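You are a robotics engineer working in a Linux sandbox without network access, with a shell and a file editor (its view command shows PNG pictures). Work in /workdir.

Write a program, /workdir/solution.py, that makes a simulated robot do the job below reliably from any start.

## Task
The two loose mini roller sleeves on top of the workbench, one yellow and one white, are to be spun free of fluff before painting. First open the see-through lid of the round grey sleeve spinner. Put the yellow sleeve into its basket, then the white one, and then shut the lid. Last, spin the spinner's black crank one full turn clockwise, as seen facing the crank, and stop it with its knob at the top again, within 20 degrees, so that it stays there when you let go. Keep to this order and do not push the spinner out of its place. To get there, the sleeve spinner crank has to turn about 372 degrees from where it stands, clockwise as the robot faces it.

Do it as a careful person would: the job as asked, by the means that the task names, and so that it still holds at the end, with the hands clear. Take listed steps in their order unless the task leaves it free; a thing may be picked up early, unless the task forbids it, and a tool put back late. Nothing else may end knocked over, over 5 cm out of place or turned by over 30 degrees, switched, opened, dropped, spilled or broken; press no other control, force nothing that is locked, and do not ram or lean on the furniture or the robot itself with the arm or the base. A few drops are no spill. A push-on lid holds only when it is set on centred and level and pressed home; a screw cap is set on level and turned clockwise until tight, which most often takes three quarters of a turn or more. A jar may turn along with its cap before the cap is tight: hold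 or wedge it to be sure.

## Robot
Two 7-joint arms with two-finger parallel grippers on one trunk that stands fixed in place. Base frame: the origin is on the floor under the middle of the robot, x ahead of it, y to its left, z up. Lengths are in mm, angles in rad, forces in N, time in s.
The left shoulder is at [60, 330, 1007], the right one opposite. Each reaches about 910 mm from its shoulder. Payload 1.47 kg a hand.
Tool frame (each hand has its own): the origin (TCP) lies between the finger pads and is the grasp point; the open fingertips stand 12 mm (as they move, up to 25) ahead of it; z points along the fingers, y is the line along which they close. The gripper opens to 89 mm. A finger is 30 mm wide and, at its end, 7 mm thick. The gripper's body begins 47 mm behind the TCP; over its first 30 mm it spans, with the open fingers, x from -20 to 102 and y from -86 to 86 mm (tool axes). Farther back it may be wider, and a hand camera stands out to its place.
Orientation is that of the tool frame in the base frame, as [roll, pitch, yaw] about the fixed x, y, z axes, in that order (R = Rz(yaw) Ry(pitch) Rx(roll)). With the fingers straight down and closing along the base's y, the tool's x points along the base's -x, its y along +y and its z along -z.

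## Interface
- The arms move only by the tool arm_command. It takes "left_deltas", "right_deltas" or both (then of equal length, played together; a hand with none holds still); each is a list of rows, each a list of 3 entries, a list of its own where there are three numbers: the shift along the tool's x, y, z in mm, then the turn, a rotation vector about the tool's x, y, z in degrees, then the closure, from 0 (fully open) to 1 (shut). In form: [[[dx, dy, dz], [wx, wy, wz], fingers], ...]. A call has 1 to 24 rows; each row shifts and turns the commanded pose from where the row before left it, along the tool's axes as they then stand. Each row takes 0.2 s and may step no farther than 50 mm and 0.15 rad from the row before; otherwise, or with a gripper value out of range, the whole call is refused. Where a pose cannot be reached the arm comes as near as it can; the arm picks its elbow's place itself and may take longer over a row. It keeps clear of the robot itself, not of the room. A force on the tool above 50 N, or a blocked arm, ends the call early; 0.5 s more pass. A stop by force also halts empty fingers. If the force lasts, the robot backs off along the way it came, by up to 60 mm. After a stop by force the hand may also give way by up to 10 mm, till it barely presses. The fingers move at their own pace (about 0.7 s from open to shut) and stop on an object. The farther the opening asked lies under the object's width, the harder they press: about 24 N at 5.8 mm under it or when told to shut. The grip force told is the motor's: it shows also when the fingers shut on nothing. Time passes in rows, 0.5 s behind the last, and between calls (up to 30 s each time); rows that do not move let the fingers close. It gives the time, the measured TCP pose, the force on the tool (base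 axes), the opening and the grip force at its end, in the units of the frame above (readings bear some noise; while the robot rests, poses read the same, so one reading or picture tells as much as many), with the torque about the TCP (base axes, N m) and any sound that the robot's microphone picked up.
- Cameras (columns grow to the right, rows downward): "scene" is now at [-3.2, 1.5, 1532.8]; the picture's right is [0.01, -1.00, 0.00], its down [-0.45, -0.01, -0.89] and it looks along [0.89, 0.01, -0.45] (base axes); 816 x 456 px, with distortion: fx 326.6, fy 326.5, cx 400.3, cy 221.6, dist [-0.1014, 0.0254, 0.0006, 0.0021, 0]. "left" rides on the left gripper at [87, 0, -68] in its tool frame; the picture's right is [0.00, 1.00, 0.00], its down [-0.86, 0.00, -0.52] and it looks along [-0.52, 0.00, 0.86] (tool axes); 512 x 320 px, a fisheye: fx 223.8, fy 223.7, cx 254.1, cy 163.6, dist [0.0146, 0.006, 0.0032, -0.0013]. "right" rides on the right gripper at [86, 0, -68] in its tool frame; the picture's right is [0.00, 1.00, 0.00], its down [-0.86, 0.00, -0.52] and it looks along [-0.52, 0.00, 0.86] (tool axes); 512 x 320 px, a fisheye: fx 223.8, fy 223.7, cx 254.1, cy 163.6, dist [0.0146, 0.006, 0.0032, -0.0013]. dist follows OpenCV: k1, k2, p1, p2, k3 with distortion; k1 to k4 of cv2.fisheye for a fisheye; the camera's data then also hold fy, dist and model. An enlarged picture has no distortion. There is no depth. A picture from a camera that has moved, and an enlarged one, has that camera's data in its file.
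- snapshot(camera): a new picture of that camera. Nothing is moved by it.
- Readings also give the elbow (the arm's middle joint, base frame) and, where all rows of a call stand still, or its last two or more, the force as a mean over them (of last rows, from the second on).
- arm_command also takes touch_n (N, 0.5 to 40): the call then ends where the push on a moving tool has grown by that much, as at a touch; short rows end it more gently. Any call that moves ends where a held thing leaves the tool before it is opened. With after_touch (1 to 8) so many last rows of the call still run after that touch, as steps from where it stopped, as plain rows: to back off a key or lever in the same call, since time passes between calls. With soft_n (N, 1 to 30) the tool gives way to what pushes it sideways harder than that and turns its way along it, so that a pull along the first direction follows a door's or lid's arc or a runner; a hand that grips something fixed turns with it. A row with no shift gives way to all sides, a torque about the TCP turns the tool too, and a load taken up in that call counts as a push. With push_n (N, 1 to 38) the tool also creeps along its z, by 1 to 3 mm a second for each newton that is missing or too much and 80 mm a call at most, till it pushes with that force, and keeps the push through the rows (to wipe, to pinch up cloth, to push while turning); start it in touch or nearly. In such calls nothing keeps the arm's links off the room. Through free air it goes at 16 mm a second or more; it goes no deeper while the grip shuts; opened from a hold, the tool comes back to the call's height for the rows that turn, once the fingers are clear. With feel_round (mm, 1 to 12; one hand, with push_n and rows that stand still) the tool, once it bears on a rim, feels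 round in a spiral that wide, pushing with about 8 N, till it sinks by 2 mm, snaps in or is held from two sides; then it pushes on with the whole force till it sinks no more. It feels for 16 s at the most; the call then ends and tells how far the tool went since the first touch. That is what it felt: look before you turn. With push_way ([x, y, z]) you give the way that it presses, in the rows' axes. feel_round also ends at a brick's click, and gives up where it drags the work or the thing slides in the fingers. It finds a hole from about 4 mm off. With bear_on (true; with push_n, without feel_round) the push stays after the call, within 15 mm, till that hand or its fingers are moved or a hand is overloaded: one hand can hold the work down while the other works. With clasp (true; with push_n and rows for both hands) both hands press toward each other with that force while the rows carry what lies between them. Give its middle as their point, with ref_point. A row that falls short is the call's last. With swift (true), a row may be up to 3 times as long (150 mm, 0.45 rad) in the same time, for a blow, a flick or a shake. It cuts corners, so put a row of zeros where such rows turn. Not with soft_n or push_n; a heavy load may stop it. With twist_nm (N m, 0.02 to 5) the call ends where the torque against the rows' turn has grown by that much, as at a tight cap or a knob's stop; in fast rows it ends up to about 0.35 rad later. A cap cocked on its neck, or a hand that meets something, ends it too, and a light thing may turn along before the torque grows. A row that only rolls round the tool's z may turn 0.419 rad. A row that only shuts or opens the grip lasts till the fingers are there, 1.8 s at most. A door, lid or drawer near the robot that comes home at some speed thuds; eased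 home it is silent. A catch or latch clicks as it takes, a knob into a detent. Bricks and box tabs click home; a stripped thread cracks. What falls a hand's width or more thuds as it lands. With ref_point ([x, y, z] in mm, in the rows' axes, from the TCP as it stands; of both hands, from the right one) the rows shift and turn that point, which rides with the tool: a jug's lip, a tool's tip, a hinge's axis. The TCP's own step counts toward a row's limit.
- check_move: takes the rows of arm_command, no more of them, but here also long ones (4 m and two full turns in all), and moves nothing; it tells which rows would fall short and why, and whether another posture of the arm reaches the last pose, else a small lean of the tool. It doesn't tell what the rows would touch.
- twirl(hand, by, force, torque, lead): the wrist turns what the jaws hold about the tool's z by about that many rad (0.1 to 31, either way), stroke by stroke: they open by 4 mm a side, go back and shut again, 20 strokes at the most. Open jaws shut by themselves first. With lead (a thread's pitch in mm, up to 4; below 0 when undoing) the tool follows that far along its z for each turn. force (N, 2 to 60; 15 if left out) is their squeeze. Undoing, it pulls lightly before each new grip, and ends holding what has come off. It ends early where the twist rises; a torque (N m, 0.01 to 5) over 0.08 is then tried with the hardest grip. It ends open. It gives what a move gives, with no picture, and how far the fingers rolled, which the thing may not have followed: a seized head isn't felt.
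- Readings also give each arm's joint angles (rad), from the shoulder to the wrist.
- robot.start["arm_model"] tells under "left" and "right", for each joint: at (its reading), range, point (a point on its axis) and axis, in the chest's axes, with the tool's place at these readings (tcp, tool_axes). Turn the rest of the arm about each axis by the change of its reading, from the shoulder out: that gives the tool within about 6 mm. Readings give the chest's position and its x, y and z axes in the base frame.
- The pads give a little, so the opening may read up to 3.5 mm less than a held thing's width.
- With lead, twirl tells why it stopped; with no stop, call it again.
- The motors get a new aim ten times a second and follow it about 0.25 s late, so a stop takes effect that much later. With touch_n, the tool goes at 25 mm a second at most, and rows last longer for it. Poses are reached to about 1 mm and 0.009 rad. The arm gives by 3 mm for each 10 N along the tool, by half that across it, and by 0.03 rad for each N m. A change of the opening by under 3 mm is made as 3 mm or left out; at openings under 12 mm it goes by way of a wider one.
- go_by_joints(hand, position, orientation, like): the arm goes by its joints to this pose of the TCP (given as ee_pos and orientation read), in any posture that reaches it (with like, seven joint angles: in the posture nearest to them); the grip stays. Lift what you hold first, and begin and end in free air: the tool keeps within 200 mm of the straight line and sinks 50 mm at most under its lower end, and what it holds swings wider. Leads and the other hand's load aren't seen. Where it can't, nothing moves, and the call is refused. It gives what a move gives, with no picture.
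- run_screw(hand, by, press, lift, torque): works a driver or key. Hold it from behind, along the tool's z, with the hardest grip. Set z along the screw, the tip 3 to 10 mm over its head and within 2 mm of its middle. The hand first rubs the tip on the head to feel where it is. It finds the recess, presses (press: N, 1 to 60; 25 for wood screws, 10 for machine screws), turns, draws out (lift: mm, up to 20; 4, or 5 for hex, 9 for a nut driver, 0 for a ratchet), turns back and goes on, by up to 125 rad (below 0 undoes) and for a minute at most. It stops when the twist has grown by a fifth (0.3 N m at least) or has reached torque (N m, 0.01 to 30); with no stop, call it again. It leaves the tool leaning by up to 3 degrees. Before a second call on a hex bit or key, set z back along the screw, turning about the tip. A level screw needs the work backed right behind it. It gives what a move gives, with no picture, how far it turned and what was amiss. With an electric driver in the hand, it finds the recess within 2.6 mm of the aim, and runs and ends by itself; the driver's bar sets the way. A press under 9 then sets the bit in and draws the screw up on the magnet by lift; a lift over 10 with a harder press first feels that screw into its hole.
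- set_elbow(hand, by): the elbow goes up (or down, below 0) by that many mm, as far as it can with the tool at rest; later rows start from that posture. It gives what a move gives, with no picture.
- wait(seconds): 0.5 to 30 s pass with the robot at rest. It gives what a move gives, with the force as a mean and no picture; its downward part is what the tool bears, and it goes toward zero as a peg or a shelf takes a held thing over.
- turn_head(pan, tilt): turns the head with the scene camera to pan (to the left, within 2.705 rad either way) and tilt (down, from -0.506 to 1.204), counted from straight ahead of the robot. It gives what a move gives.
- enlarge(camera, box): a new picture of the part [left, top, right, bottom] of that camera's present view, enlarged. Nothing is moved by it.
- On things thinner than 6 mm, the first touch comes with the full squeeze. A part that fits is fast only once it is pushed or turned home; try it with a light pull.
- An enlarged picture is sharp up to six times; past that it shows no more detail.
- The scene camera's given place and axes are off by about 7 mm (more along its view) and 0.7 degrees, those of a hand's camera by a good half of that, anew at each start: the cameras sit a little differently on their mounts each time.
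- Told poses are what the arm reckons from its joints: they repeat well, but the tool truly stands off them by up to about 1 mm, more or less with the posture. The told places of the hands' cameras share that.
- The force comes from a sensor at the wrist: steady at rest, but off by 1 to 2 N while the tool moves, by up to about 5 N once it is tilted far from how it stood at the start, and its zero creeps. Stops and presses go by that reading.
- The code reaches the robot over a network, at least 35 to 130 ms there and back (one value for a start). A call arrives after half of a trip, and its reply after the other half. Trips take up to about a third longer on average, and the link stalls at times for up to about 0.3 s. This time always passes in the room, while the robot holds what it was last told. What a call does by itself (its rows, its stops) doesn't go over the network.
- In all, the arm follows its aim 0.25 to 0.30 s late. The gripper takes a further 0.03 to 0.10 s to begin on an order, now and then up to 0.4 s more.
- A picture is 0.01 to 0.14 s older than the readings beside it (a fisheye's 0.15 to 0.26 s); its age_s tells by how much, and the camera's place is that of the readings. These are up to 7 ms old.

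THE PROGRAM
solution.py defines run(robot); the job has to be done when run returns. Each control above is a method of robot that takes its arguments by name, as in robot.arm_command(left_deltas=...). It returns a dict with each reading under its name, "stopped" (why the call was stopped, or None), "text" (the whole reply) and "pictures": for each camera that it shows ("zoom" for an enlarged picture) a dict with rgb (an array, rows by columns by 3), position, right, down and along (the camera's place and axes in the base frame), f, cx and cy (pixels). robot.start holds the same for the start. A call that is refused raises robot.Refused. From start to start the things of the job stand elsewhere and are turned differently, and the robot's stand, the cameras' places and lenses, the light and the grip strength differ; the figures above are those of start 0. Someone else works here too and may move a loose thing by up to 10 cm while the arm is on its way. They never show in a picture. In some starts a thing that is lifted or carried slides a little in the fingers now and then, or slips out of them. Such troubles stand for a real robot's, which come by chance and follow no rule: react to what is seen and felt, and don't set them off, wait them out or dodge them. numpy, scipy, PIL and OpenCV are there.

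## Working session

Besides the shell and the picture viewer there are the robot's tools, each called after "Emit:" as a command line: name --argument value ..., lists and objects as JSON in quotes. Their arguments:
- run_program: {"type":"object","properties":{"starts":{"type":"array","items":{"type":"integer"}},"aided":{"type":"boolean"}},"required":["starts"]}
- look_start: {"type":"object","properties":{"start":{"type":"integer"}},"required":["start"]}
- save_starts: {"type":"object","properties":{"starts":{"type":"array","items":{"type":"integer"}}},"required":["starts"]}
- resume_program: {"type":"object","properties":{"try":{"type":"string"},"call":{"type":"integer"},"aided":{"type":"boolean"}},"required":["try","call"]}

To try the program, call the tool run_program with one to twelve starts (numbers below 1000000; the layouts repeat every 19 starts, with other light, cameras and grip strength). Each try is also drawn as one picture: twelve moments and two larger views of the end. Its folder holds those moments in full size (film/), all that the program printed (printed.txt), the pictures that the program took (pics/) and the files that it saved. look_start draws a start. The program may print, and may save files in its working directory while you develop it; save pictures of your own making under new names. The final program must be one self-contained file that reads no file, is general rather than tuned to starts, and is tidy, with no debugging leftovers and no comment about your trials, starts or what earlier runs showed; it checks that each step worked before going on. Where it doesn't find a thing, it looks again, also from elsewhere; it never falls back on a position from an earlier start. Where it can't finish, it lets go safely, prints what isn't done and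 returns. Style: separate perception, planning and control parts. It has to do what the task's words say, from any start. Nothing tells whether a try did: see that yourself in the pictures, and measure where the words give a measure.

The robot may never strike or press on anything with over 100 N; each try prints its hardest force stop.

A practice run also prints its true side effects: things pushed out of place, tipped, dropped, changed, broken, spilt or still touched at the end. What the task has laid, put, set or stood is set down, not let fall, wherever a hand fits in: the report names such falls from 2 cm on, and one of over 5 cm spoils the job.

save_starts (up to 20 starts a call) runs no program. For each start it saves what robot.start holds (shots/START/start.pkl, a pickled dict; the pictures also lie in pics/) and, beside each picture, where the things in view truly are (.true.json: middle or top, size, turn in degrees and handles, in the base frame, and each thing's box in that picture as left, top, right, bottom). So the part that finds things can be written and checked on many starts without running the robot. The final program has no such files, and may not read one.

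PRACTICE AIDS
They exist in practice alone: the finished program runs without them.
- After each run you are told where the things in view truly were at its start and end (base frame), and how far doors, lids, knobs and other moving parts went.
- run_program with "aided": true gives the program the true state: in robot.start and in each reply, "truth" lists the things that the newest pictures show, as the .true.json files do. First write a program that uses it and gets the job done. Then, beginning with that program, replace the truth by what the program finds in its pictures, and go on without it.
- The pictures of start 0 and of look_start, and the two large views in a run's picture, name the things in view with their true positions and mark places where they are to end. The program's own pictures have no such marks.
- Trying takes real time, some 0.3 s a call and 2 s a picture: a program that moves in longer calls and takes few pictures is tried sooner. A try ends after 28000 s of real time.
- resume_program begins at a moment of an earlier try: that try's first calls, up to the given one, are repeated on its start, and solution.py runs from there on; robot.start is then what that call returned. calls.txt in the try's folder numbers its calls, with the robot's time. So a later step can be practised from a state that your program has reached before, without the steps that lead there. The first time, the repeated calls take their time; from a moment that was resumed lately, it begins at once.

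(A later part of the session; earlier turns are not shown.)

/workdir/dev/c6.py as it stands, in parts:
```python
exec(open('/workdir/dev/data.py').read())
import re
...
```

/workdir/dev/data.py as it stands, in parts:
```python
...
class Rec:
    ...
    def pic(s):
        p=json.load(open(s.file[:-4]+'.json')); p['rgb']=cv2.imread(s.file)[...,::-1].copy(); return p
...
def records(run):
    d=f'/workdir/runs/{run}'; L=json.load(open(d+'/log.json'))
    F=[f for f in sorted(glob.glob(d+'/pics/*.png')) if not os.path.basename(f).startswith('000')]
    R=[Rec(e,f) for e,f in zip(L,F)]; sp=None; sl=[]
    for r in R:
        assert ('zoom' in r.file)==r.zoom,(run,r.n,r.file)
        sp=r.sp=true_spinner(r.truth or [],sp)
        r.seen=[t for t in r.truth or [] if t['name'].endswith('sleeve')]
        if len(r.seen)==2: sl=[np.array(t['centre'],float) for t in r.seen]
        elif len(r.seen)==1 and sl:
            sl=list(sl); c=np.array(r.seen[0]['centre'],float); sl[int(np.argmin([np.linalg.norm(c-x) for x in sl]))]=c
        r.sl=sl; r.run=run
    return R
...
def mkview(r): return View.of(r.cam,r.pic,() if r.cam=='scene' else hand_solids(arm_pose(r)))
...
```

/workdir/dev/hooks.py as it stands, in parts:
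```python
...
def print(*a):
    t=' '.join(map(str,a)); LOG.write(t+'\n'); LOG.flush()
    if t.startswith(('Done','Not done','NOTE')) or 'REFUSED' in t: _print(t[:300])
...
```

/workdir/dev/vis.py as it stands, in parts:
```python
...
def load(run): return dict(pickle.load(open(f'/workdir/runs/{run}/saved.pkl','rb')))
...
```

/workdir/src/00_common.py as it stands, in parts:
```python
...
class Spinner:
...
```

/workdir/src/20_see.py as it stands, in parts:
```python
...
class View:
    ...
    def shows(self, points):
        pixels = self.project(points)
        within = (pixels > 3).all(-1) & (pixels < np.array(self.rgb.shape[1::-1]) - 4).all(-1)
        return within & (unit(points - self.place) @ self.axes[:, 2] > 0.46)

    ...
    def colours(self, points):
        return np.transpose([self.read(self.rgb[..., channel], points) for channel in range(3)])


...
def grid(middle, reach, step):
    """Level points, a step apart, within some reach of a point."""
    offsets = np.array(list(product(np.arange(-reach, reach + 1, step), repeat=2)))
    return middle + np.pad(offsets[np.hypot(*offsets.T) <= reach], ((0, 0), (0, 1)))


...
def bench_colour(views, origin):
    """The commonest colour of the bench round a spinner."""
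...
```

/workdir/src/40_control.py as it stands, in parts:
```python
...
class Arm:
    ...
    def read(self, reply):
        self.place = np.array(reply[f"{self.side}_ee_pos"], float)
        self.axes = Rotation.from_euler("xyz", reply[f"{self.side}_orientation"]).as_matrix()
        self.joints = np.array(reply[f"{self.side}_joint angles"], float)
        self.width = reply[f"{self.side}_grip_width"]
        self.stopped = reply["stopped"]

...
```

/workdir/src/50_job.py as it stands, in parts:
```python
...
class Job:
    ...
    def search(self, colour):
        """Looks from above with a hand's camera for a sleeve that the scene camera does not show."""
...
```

View /workdir/runs/017_start0/film.png

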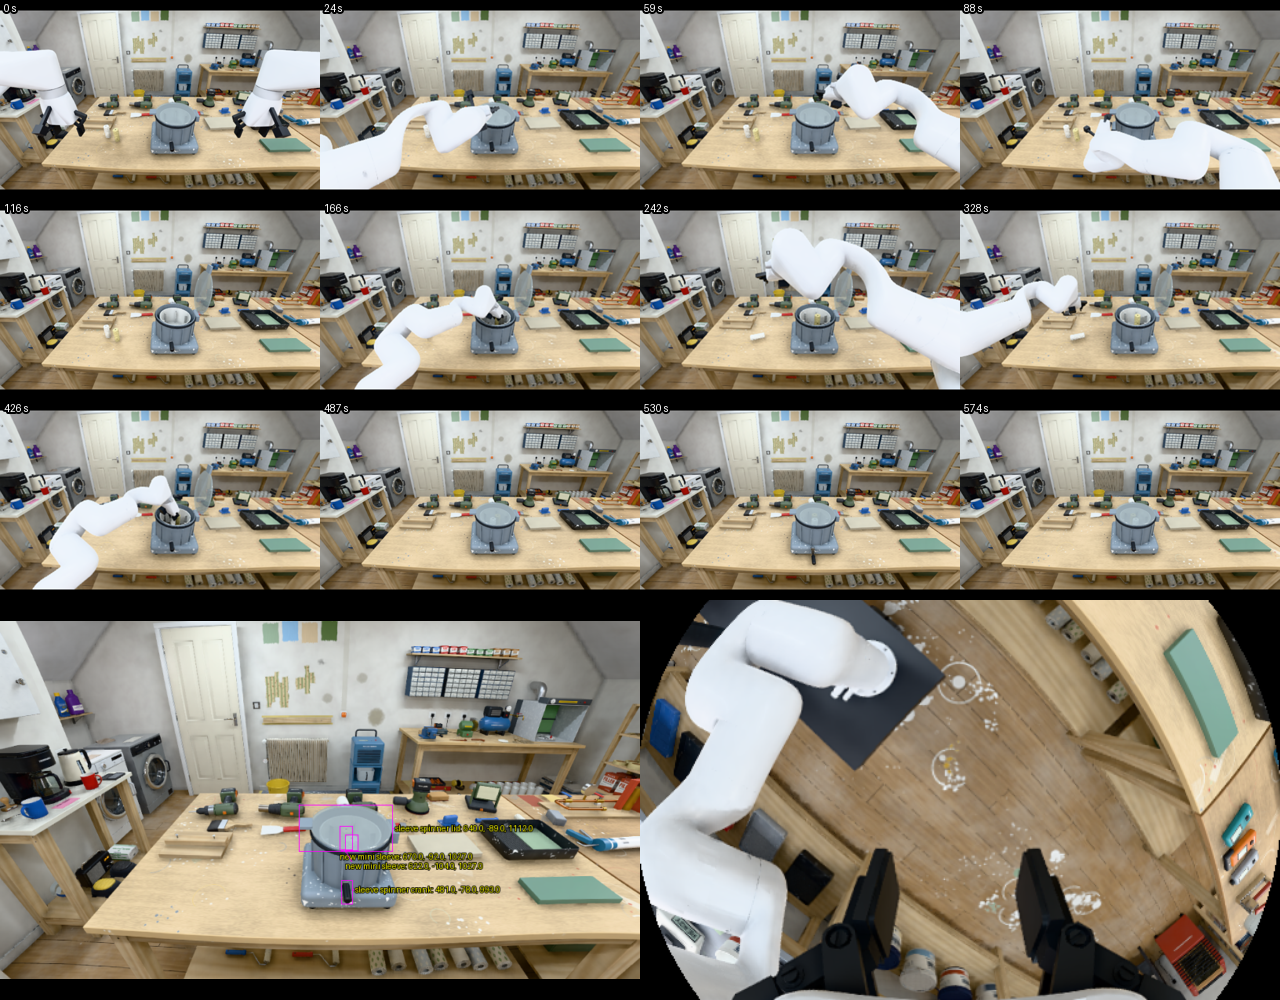

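```bash
cd /workdir/runs/017_start0 && grep -vE '^[0-9]+ t=.* (go_by_joints|wait|check_move)' log.txt | grep -E "FIT|INPLACE|  =|PLAN|NOTE|STOPPED" | cut -c1-210 | sed 's/array//g' | sed -n 1,150p
```

```text
  = find_spinner [] Spinner(origin=([647.28, -99.34, 872.57]), yaw=np.float64(0.0029461630559450623), crank=np.float64(-0.20879114582309163), lid=np.float64(0.0011801992223209412))
   FIT scene yellow [632.79 283.79 922.57] [0. 0. 1.] 0.92 1.0 0.94
  = standing_sleeve ['yellow'] Sleeve(centre=([632.79, 283.79, 922.57]), axis=([0., 0., 1.]))
   FIT scene white [664.76 360.16 922.57] [0. 0. 1.] 0.78 1.0 0.73
  = standing_sleeve ['white'] Sleeve(centre=([664.76, 360.16, 922.57]), axis=([0., 0., 1.]))
PLAN left 0.29 None [ 0.29 -0.38  0.45  2.12 -0.75  0.56  1.59] 
PLAN left 0.18 None [ 0.93  0.48  0.44  1.11 -1.25  1.52  1.04] 
PLAN left 0.6 None [ 1.67 -0.08 -0.45  1.94 -1.37  1.17  1.76] 
PLAN right 0.66 None [ 0.45 -0.17  0.26  1.72 -0.61  1.04  0.63] 
PLAN right 0.52 None [ 0.39 -0.41  0.05  1.99 -0.33  0.8   0.83] 
PLAN right 0.56 None [ 0.45 -0.87  0.47  2.78 -1.57  0.68  2.09] 
  = calibrate [] Spinner(origin=([ 637.83, -100.9 ,  880.59]), yaw=np.float64(-0.0005572449129174505), crank=np.float64(-0.20765777972003763), lid=np.float64(0.0005474107049295711))
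  = survey [] True
  = find_spinner [] Spinner(origin=([ 638.41, -100.62,  881.51]), yaw=np.float64(-0.0015168521148030537), crank=np.float64(-0.2041068685601132), lid=np.float64(0.0011475041954898083))
  = track_spinner [] Spinner(origin=([ 637.83, -100.9 ,  880.59]), yaw=np.float64(-0.0005572449129174505), crank=np.float64(-0.2081476382172), lid=np.float64(0.00016377759619215845))
   FIT scene yellow [627.28 283.31 930.59] [0. 0. 1.] 0.86 1.0 0.94
  = standing_sleeve ['yellow'] Sleeve(centre=([627.28, 283.31, 930.59]), axis=([0., 0., 1.]))
   FIT scene white [659.94 360.14 930.59] [0. 0. 1.] 0.8 1.0 0.72
  = standing_sleeve ['white'] Sleeve(centre=([659.94, 360.14, 930.59]), axis=([0., 0., 1.]))
PLAN right 0.41 [8. 8.] [ 1.49  0.19 -0.53  1.99 -1.77  1.13  0.65] [ 1.21 -0.51 -0.81  1.83 -1.41  0.48  1.18]
   INPLACE [-0.43  2.67  0.  ] 0.9
  = spinner_in_place [] True
  = swing_lid [] False
  = find_spinner [] Spinner(origin=([ 637.97, -100.54,  881.85]), yaw=np.float64(-0.009362705691616957), crank=np.float64(-0.17257296991545282), lid=np.float64(1.6894187421638605))
  = track_spinner [] Spinner(origin=([ 637.83, -100.9 ,  880.59]), yaw=np.float64(-0.0005572449129174505), crank=np.float64(-0.2038646519107907), lid=np.float64(1.6902076002443034))
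   FIT scene yellow [627.31 283.29 930.59] [0. 0. 1.] 0.84 1.0 0.94
  = standing_sleeve ['yellow'] Sleeve(centre=([627.31, 283.29, 930.59]), axis=([0., 0., 1.]))
   FIT scene white [659.91 360.13 930.59] [0. 0. 1.] 0.8 1.0 0.74
  = standing_sleeve ['white'] Sleeve(centre=([659.91, 360.13, 930.59]), axis=([0., 0., 1.]))
  = swing_lid [] True
  = find_spinner [] Spinner(origin=([ 637.95, -100.54,  881.86]), yaw=np.float64(-0.009445406574542202), crank=np.float64(-0.17270365598964982), lid=np.float64(1.6891925053747516))
  = track_spinner [] Spinner(origin=([ 637.83, -100.9 ,  880.59]), yaw=np.float64(-0.0005572449129174505), crank=np.float64(-0.2045992265764935), lid=np.float64(1.6903283916615888))
   FIT scene yellow [627.24 283.25 930.59] [0. 0. 1.] 0.82 1.0 0.93
  = standing_sleeve ['yellow'] Sleeve(centre=([627.24, 283.25, 930.59]), axis=([0., 0., 1.]))
   FIT scene white [659.91 360.14 930.59] [0. 0. 1.] 0.8 1.0 0.74
  = standing_sleeve ['white'] Sleeve(centre=([659.91, 360.14, 930.59]), axis=([0., 0., 1.]))
PLAN left 1.0 (30, ([0.98, 0.18, 0.  ]), 70.0, ([627.24, 283.25, 930.59]), ([0., 0., 1.])) [ 0.37 -0.21 -0.2   2.2  -0.34  0.68  0.56] [ 0.35  0.03 -0.25  2.19 -0.33  0.43  0.55]
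   FIT left yellow [629.61 283.97 930.59] [0. 0. 1.] 0.89 1.0 1.0
  = sleeve_ahead ['yellow'] Sleeve(centre=([629.61, 283.97, 930.59]), axis=([0., 0., 1.]))
   FIT left yellow [630.02 284.1  930.59] [0. 0. 1.] 1.0 1.0 1.0
  = sleeve_ahead ['yellow'] Sleeve(centre=([630.02, 284.1 , 930.59]), axis=([0., 0., 1.]))
   FIT left yellow [630.71 284.3  930.59] [0. 0. 1.] 1.0 1.0 0.97
  = sleeve_ahead ['yellow'] Sleeve(centre=([630.71, 284.3 , 930.59]), axis=([0., 0., 1.]))
  = pick ['yellow'] left
PLAN left 0.51 (([ 662., -120.,  978.]), ([-39.,   4.,  10.]), 14) [ 0.62  0.33  0.02  1.19  0.03  0.85 -0.05] [ 0.62  0.41  0.02  1.35  0.02  0.78 -0.05]
   INPLACE [0.97 0.33 0.  ] 1.0
  = spinner_in_place [] True
126 t=165.8 cpu=17 arm_command follow<stand<g<put_in<g<persist l p=[652.9, -112.7, 1070.9] F=[-0.4, 0.0, 0.2] w=20.4 q=[ 0.61  0.51  0.04  1.3   0.    0.74 -0.04] STOPPED stopped in row 16 (left hand): the forc
  = stand [] True
   FIT left yellow [ 661.28 -120.1  1027.59] [0. 0. 1.] 0.97 1.0 1.0
   FIT left yellow [ 682.2  -146.5   995.59] [-0.69  0.73  0.  ] 0.26 0.0 0.31
   FIT left yellow [ 653.43 -111.59  995.59] [-0.71  0.7   0.  ] 0.22 0.0 0.28
  = sleeve_in_basket ['yellow'] Sleeve(centre=([ 661.28, -120.1 , 1027.59]), axis=([0., 0., 1.]))
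  = put_in ['yellow'] True
  = find_spinner [] Spinner(origin=([ 637.93, -100.52,  881.91]), yaw=np.float64(-0.008905894327804649), crank=np.float64(-0.17421615233587223), lid=np.float64(1.6893778217118633))
  = track_spinner [] Spinner(origin=([ 637.83, -100.9 ,  880.59]), yaw=np.float64(-0.0005572449129174505), crank=np.float64(-0.2050264746897673), lid=np.float64(1.6905015132246064))
   FIT scene white [659.96 360.09 930.59] [0. 0. 1.] 0.8 1.0 0.82
  = standing_sleeve ['white'] Sleeve(centre=([659.96, 360.09, 930.59]), axis=([0., 0., 1.]))
PLAN left 1.53 (25, ([1.  , 0.05, 0.  ]), 70.0, ([659.96, 360.09, 930.59]), ([0., 0., 1.])) [ 0.36 -0.06 -0.4   2.   -0.04  0.76  0.03] [ 0.35  0.16 -0.41  2.01  0.12  0.55 -0.08]
   FIT left white [663.   361.01 930.59] [0. 0. 1.] 1.0 1.0 0.93
  = sleeve_ahead ['white'] Sleeve(centre=([663.  , 361.01, 930.59]), axis=([0., 0., 1.]))
   FIT left white [663.75 360.88 930.59] [0. 0. 1.] 1.0 1.0 0.91
  = sleeve_ahead ['white'] Sleeve(centre=([663.75, 360.88, 930.59]), axis=([0., 0., 1.]))
   FIT left white [664.05 360.87 930.59] [0. 0. 1.] 0.97 1.0 0.92
  = sleeve_ahead ['white'] Sleeve(centre=([664.05, 360.87, 930.59]), axis=([0., 0., 1.]))
  = pick ['white'] left
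PLAN left 1.11 (([617., -92., 978.]), ([-31.,   0.,  10.]), 19) [ 0.89  0.27 -0.27  1.18  0.01  1.09  0.12] [ 0.86  0.39 -0.26  1.31  0.06  1.02  0.09]
160 t=209.1 cpu=23 arm_command follow<glide<move<go_to_start<gts<stand l p=[634.3, 358.7, 1151.2] F=[0.0, 0.6, -0.1] w=0.0 q=[ 0.34  0.   -0.39  1.67  0.01  1.03 -0.01] STOPPED stopped in row 5 (left hand): the
NOTE trouble in stand the left arm was stopped on its way: stopped in row 5 (left hand): the held thing left the tool; the commanded pose is now the measured one
NOTE trouble in put_in the left arm was stopped on its way: stopped in row 5 (left hand): the held thing left the tool; the commanded pose is now the measured one
  = find_spinner [] Spinner(origin=([ 637.91, -100.51,  881.92]), yaw=np.float64(-0.00922759475533353), crank=np.float64(-0.17375250939712078), lid=np.float64(1.6893731787537556))
  = track_spinner [] Spinner(origin=([ 637.83, -100.9 ,  880.59]), yaw=np.float64(-0.0005572449129174505), crank=np.float64(-0.20471493992169976), lid=np.float64(1.690423297482012))
   FIT scene white [ 864.15 -326.3   930.59] [0. 0. 1.] 0.48 0.0 0.23
   FIT scene white [ 821.83 -234.9   930.59] [0. 0. 1.] 0.0 0.0 0.21
   FIT scene white [1334.07 -396.92  930.59] [0. 0. 1.] 0.42 0.0 0.24
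  = standing_sleeve ['white'] None
PLAN right 0.39 None [ 0.34 -0.28  0.3   2.05 -0.74  0.83  1.18] 
   FIT right white [ 636.82  -79.09 1027.59] [0. 0. 1.] 0.22 0.0 0.15
   FIT right white [ 725.11  -98.82 1027.59] [0. 0. 1.] 0.27 0.0 0.23
   FIT right white [688.56 -86.83 995.59] [-0.97  0.23  0.  ] 0.33 0.0 0.2
   FIT right white [658.98 -65.44 995.59] [-0.57  0.82  0.  ] 0.13 0.0 0.16
  = sleeve_in_basket ['white'] None
NOTE sleeve_in_basket ['white'] None
PLAN right 0.09 None [ 0.74  0.46  0.29  1.35 -0.88  0.71  1.03] 
   FIT right white [615.93 297.75 930.59] [0. 0. 1.] 0.32 0.0 0.37
   FIT right white [664.54 257.54 930.59] [0. 0. 1.] 0.22 0.0 0.24
   FIT right white [649.71 287.41 898.59] [-0.34  0.94  0.  ] 0.91 0.0 0.96
   FIT right white [926.04 199.62 898.59] [-0.01  1.    0.  ] 0.41 0.0 0.47
  = sleeve_on_bench ['white'] Sleeve(centre=([649.71, 287.41, 898.59]), axis=([-0.34,  0.94,  0.  ]))
  = search ['white'] None
NOTE search ('white',)
PLAN left 1.86 (75, ([-0., -0., -1.]), 70.0, ([649.71, 287.41, 898.59]), ([-0.34,  0.94,  0.  ])) [ 0.32  0.31 -0.5   1.6   0.43  1.25  1.62] [ 0.34  0.4  -0.46  1.74  0.5   1.03  1.57]
   FIT left white [652.26 282.94 898.59] [-0.33  0.95  0.  ] 0.79 1.0 0.87
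  = sleeve_ahead ['white'] Sleeve(centre=([652.26, 282.94, 898.59]), axis=([-0.33,  0.95,  0.  ]))
   FIT left white [652.63 283.2  898.59] [-0.34  0.94  0.  ] 0.7 1.0 0.8
  = sleeve_ahead ['white'] Sleeve(centre=([652.63, 283.2 , 898.59]), axis=([-0.34,  0.94,  0.  ]))
   FIT left white [653.14 282.59 898.59] [-0.35  0.94  0.  ] 0.53 1.0 0.71
  = sleeve_ahead ['white'] None
NOTE sleeve_ahead ['white'] None
  = pick ['white'] None
NOTE pick ['white'] None
  = put_in ['white'] False
  = find_spinner [] Spinner(origin=([ 637.92, -100.53,  881.9 ]), yaw=np.float64(-0.009405618612553686), crank=np.float64(-0.1733162003219269), lid=np.float64(1.6892629494799523))
  = track_spinner [] Spinner(origin=([ 637.83, -100.9 ,  880.59]), yaw=np.float64(-0.0005572449129174505), crank=np.float64(-0.205249274215256), lid=np.float64(1.6905121291213145))
   FIT scene white [ 864.35 -326.34  930.59] [0. 0. 1.] 0.45 0.0 0.2
   FIT scene white [ 821.83 -234.9   930.59] [0. 0. 1.] 0.0 0.0 0.19
   FIT scene white [1332.94 -397.01  930.59] [0. 0. 1.] 0.43 0.0 0.22
  = standing_sleeve ['white'] None
PLAN right 0.93 None [ 1.04 -0.03 -0.46  1.62 -0.48  1.1   0.86] 
   FIT right white [ 647.83  -82.9  1027.59] [0. 0. 1.] 0.0 0.0 0.09
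  = sleeve_in_basket ['white'] None
NOTE sleeve_in_basket ['white'] None
PLAN right 0.58 None [ 1.3   0.26 -0.35  1.78 -1.44  0.45  1.75] 
   FIT right white [353.62 629.49 930.59] [0. 0. 1.] 0.18 0.0 0.06
   FIT right white [587.4  714.88 930.59] [0. 0. 1.] 0.48 0.0 0.47
   FIT right white [797.55 -24.6  898.59] [-0.  1.  0.] 0.65 1.0 0.05
   FIT right white [381.3  644.21 898.59] [-0.74  0.67  0.  ] 0.45 0.82 0.29
  = sleeve_on_bench ['white'] None
PLAN left 0.68 None [ 0.53 -0.17 -0.26  1.9  -0.53  0.95  0.9 ] 
   FIT left white [651.31 263.69 930.59] [0. 0. 1.] 0.41 0.0 0.58
   FIT left white [635.92 306.55 930.59] [0. 0. 1.] 0.52 0.0 0.67
   FIT left white [649.6  286.33 898.59] [-0.33  0.94  0.  ] 0.89 0.0 0.94
   FIT left white [932.64 208.48 898.59] [0.01 1.   0.  ] 0.35 0.0 0.42
  = sleeve_on_bench ['white'] Sleeve(centre=([649.6 , 286.33, 898.59]), axis=([-0.33,  0.94,  0.  ]))
  = search ['white'] None
NOTE search ('white',)
PLAN left 1.93 (75, ([-0., -0., -1.]), 70.0, ([649.6 , 286.33, 898.59]), ([ 0.33, -0.94, -0.  ])) [ 0.41  0.69 -0.31  0.97 -0.03  1.63 -1.08] [ 0.42  0.63 -0.32  1.34 -0.05  1.32 -1.07]
   FIT left white [649.36 291.29 898.59] [ 0.34 -0.94  0.  ] 0.81 1.0 0.92
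  = sleeve_ahead ['white'] Sleeve(centre=([649.36, 291.29, 898.59]), axis=([ 0.34, -0.94,  0.  ]))
   FIT left white [648.98 291.63 898.59] [ 0.34 -0.94  0.  ] 0.89 1.0 0.95
  = sleeve_ahead ['white'] Sleeve(centre=([648.98, 291.63, 898.59]), axis=([ 0.34, -0.94,  0.  ]))
   FIT left white [649.43 292.92 898.59] [ 0.33 -0.94  0.  ] 0.74 1.0 0.88
  = sleeve_ahead ['white'] Sleeve(centre=([649.43, 292.92, 898.59]), axis=([ 0.33, -0.94,  0.  ]))
  = pick ['white'] left
PLAN left 0.65 (([498., 139., 881.]), ([-64.,   0.,   0.]), 0) [ 0.39 -0.33 -0.35  2.56  1.61  0.94 -2.22] [ 0.33 -0.21 -0.45  2.65  1.62  1.08 -2.44]
   INPLACE [0.82 0.08 0.  ] 0.97
  = spinner_in_place [] True
286 t=371.9 cpu=43 arm_command follow<stand<g<put_in<g<persist l p=[490.7, 154.0, 956.1] F=[-0.6, -0.7, -0.8] w=20.4 q=[ 0.37 -0.11 -0.37  2.6   1.76  1.05 -2.49] STOPPED stopped in row 17 (left hand): the forc
  = stand [] True
  = put_in ['white'] False
  = find_spinner [] Spinner(origin=([ 637.93, -100.53,  881.9 ]), yaw=np.float64(-0.009565240910413879), crank=np.float64(-0.17292516181367995), lid=np.float64(1.6892443576318132))
  = track_spinner [] Spinner(origin=([ 637.83, -100.9 ,  880.59]), yaw=np.float64(-0.0005572449129174505), crank=np.float64(-0.20500188935079092), lid=np.float64(1.6901751176915758))
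   FIT scene white [496.85 133.04 930.59] [0. 0. 1.] 0.78 1.0 0.91
  = standing_sleeve ['white'] Sleeve(centre=([496.85, 133.04, 930.59]), axis=([0., 0., 1.]))
PLAN left 2.15 (25, ([ 0.91, -0.41, -0.  ]), 70.0, ([496.85, 133.04, 930.59]), ([0., 0., 1.])) [ 0.46 -0.47 -0.03  2.39 -0.02  0.79  0.02] [ 0.46 -0.24 -0.03  2.45 -0.02  0.5   0.01]
   FIT left white [499.15 134.   930.59] [0. 0. 1.] 1.0 1.0 0.96
  = sleeve_ahead ['white'] Sleeve(centre=([499.15, 134.  , 930.59]), axis=([0., 0., 1.]))
   FIT left white [499.49 134.16 930.59] [0. 0. 1.] 0.97 1.0 0.98
  = sleeve_ahead ['white'] Sleeve(centre=([499.49, 134.16, 930.59]), axis=([0., 0., 1.]))
   FIT left white [499.95 133.65 930.59] [0. 0. 1.] 0.95 1.0 0.93
```

```bash
cd /workdir && cat > dev/show.py <<'EOF'
# show.py run pattern [max] : montage of the pictures whose callers match
import sys,json,glob,os,re,cv2,numpy as np
sys.path.insert(0,'/workdir/dev')
run,pat=sys.argv[1:3]
d=f'/workdir/runs/{run}'; L=json.load(open(d+'/log.json'))
F=[f for f in sorted(glob.glob(d+'/pics/*.png')) if not os.path.basename(f).startswith('000')]
S=[(e,f) for e,f in zip(L,F) if re.search(pat,f"{e['n']} {e['call']} {e['kw']['camera']} {e['who']}")]
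a,b=(list(map(int,sys.argv[3].split(':'))) if len(sys.argv)>3 else (0,12))
S=S[a:b]; W,H=400,300; cols=4
out=np.zeros((H*((len(S)+cols-1)//cols),W*cols,3),np.uint8)
for i,(e,f) in enumerate(S):
    im=cv2.imread(f); k=min(W/im.shape[1],H/im.shape[0]); im=cv2.resize(im,None,fx=k,fy=k,interpolation=cv2.INTER_AREA)[:H,:W]
    cv2.putText(im,f"{e['n']} {e['kw']['camera']}",(4,16),0,0.55,(0,0,255),2)
    out[i//cols*H:][:im.shape[0],i%cols*W:][:,:im.shape[1]]=im
cv2.imwrite('/workdir/dev/out.png',out); print(len(S))
EOF
python3 dev/show.py 017_start0 'enlarge.*(sleeve_ahead|sleeve_in_basket|sleeve_on_bench)' 7:27; grep -E "  =|FIT|PLAN" runs/017_start0/log.txt | cut -c1-200 | sed 's/array//g'| tail -n +143 | grep -v find_sp
```

```text
20
   FIT left white [ 624.82 -151.69 1027.59] [0. 0. 1.] 0.21 0.0 0.07
   FIT left white [ 627.73 -115.34  995.59] [0.07 1.   0.  ] 0.35 0.0 0.38
   FIT left white [601.66 -72.74 995.59] [-0.71  0.71  0.  ] 0.22 0.0 0.17
   FIT left white [647.64 -73.73 995.59] [0.84 0.55 0.  ] 0.2 0.0 0.26
  = sleeve_in_basket ['white'] Sleeve(centre=([ 624.39,  -87.16, 1027.59]), axis=([0., 0., 1.]))
  = put_in ['white'] True
  = track_spinner [] Spinner(origin=([ 637.83, -100.9 ,  880.59]), yaw=np.float64(-0.0005572449129174505), crank=np.float64(-0.20561030458978444), lid=np.float64(1.6904157242038855))
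PLAN right 0.39 [8. 8.] [ 0.9  -0.65 -0.49  2.   -1.28  0.52  1.11] [ 1.14  0.3  -0.33  1.83 -1.85  1.01  0.65]
  = spinner_in_place [] True
  = swing_lid [] False
  = track_spinner [] Spinner(origin=([ 637.83, -100.9 ,  880.59]), yaw=np.float64(-0.0005572449129174505), crank=np.float64(-0.21064918245734776), lid=np.float64(3.7681182570457776e-05))
  = swing_lid [] True
  = track_spinner [] Spinner(origin=([ 637.83, -100.9 ,  880.59]), yaw=np.float64(-0.0005572449129174505), crank=np.float64(-0.21072058840463156), lid=np.float64(-0.00016867821773567269))
PLAN right 0.31 [ 34. -12.   0.  30.] [ 1.15 -0.42 -0.01  2.43 -1.09  1.16 -0.99] [ 0.94 -0.09 -0.09  2.53 -1.51  0.82  2.26]
  = spinner_in_place [] True
  = turn_crank [] False
  = track_spinner [] Spinner(origin=([ 637.83, -100.9 ,  880.59]), yaw=np.float64(-0.0005572449129174505), crank=np.float64(3.0390813657318154), lid=np.float64(-0.00021962179654106396))
PLAN left 0.87 [ 26. -24.  12.  30.] [ 0.86 -0.15  0.13  2.54 -2.07  0.55  2.43] [ 0.81 -0.09  0.05  2.3  -1.9   0.42 -0.48]
  = spinner_in_place [] True
  = turn_crank [] False
  = track_spinner [] Spinner(origin=([ 637.83, -100.9 ,  880.59]), yaw=np.float64(-0.0005572449129174505), crank=np.float64(-0.05165992419597536), lid=np.float64(-0.0001550277069576383))
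  = turn_crank [] True
```

View /workdir/dev/out.png

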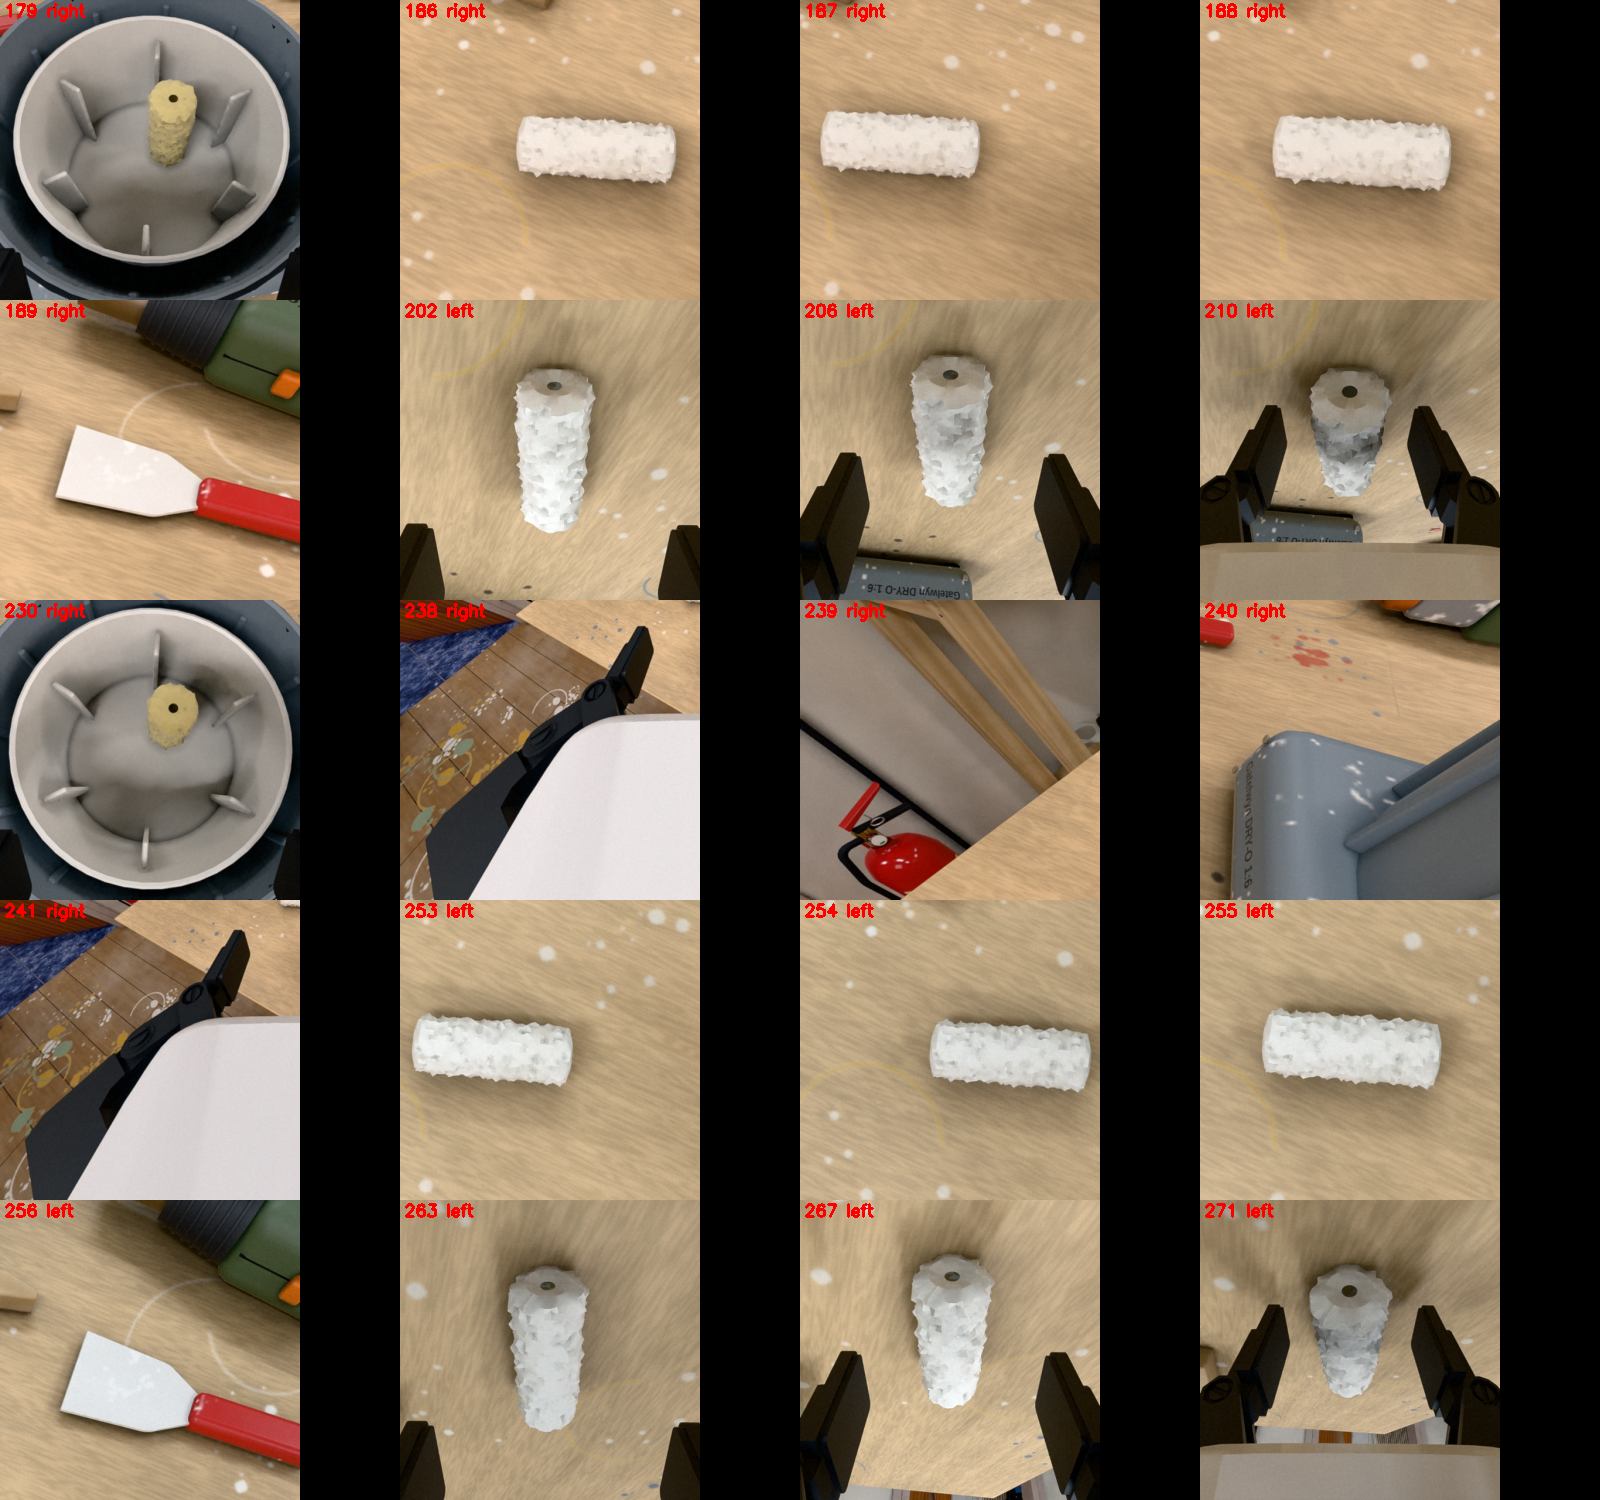

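```bash
cd /workdir && python3 dev/show.py 017_start0 'snapshot.*(sleeve_in_basket|sleeve_on_bench)' 0:12
```

```text
7
```

View /workdir/dev/out.png

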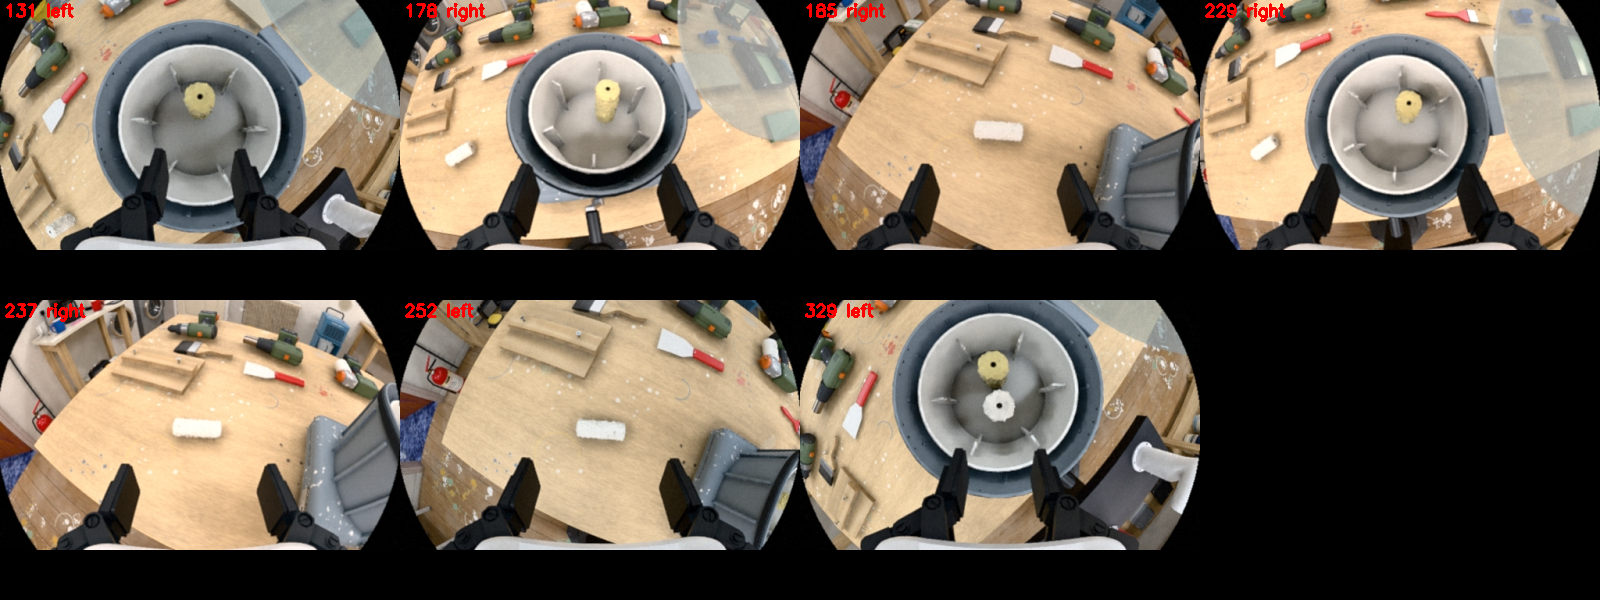

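```bash
cd /workdir && cat > dev/e2.py <<'EOF'
exec(open('/workdir/dev/data.py').read())
run=sys.argv[1]
R=records(run); sp=Spinner(np.array([640,-100,880.]),0)
for r in R:
    v=mkview(r)
    if r.cam=='scene' and 'survey' not in r.who: continue
    try: c=bench_colour([v],sp.origin)
    except Exception as e: c=None
    im=r.pic['rgb']
    pts=grid(np.array([650,250,880.]),120,10); pts=pts[v.shows(pts)]
    c2=np.median(v.colours(pts),0) if len(pts)>10 else None
    print(r.n,r.call,r.cam,r.who.split('<')[1][:16],c if c is None else c.round(),c2 if c2 is None else c2.round(),'mean %.0f clip %.2f'%(im[im.sum(2)>10].mean(),(im.max(2)>=253).mean()))
EOF
python3 dev/e2.py 017_start0 2>/dev/null | grep -v left
```

```text
7 snapshot scene find_spinner [238. 215. 174.] [241. 218. 176.] mean 144 clip 0.00
8 enlarge scene best_sleeve [203. 182. 147.] [199. 180. 144.] mean 155 clip 0.00
9 enlarge scene best_sleeve [206. 186. 151.] [195. 178. 139.] mean 152 clip 0.00
11 snapshot scene close_view [238. 215. 174.] [241. 218. 176.] mean 145 clip 0.00
12 enlarge scene close_view [202. 182. 146.] [207. 186. 150.] mean 138 clip 0.00
45 snapshot right close_view [245. 206. 160.] [245. 205. 159.] mean 145 clip 0.00
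46 enlarge right close_view [215. 181. 140.] [222. 185. 143.] mean 135 clip 0.00
50 snapshot right close_view [232. 194. 151.] [189. 178. 146.] mean 143 clip 0.00
51 enlarge right close_view [225. 188. 145.] [167. 170. 152.] mean 144 clip 0.01
57 snapshot right close_view [246. 207. 162.] [248. 208. 162.] mean 145 clip 0.01
58 enlarge right close_view [219. 184. 144.] [229. 191. 149.] mean 120 clip 0.00
74 snapshot right spinner_in_place [240. 201. 157.] [255. 214. 167.] mean 128 clip 0.01
178 snapshot right sleeve_in_basket [260. 217. 169.] [264. 228. 177.] mean 159 clip 0.18
179 enlarge right sleeve_in_basket None None mean 110 clip 0.00
185 snapshot right sleeve_on_bench [232. 195. 153.] [238. 199. 155.] mean 142 clip 0.00
186 enlarge right best_sleeve [203. 168. 127.] [216. 181. 140.] mean 169 clip 0.00
187 enlarge right best_sleeve [193. 160. 121.] [210. 175. 135.] mean 162 clip 0.00
188 enlarge right best_sleeve [192. 159. 121.] [209. 175. 135.] mean 163 clip 0.00
189 enlarge right best_sleeve [218. 181. 138.] None mean 141 clip 0.01
229 snapshot right sleeve_in_basket [183. 140. 102.] [264. 229. 178.] mean 155 clip 0.14
230 enlarge right sleeve_in_basket None None mean 110 clip 0.00
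237 snapshot right sleeve_on_bench [253. 212. 165.] [264. 227. 177.] mean 156 clip 0.17
238 enlarge right best_sleeve None [217. 180. 139.] mean 142 clip 0.00
239 enlarge right best_sleeve None None mean 117 clip 0.00
240 enlarge right best_sleeve [206. 173. 134.] None mean 123 clip 0.00
241 enlarge right best_sleeve None [206. 172. 133.] mean 134 clip 0.00
345 snapshot right spinner_in_place [219. 182. 142.] [239. 200. 154.] mean 135 clip 0.00
369 snapshot right spinner_in_place [258. 217. 171.] [264. 249. 200.] mean 149 clip 0.15
```

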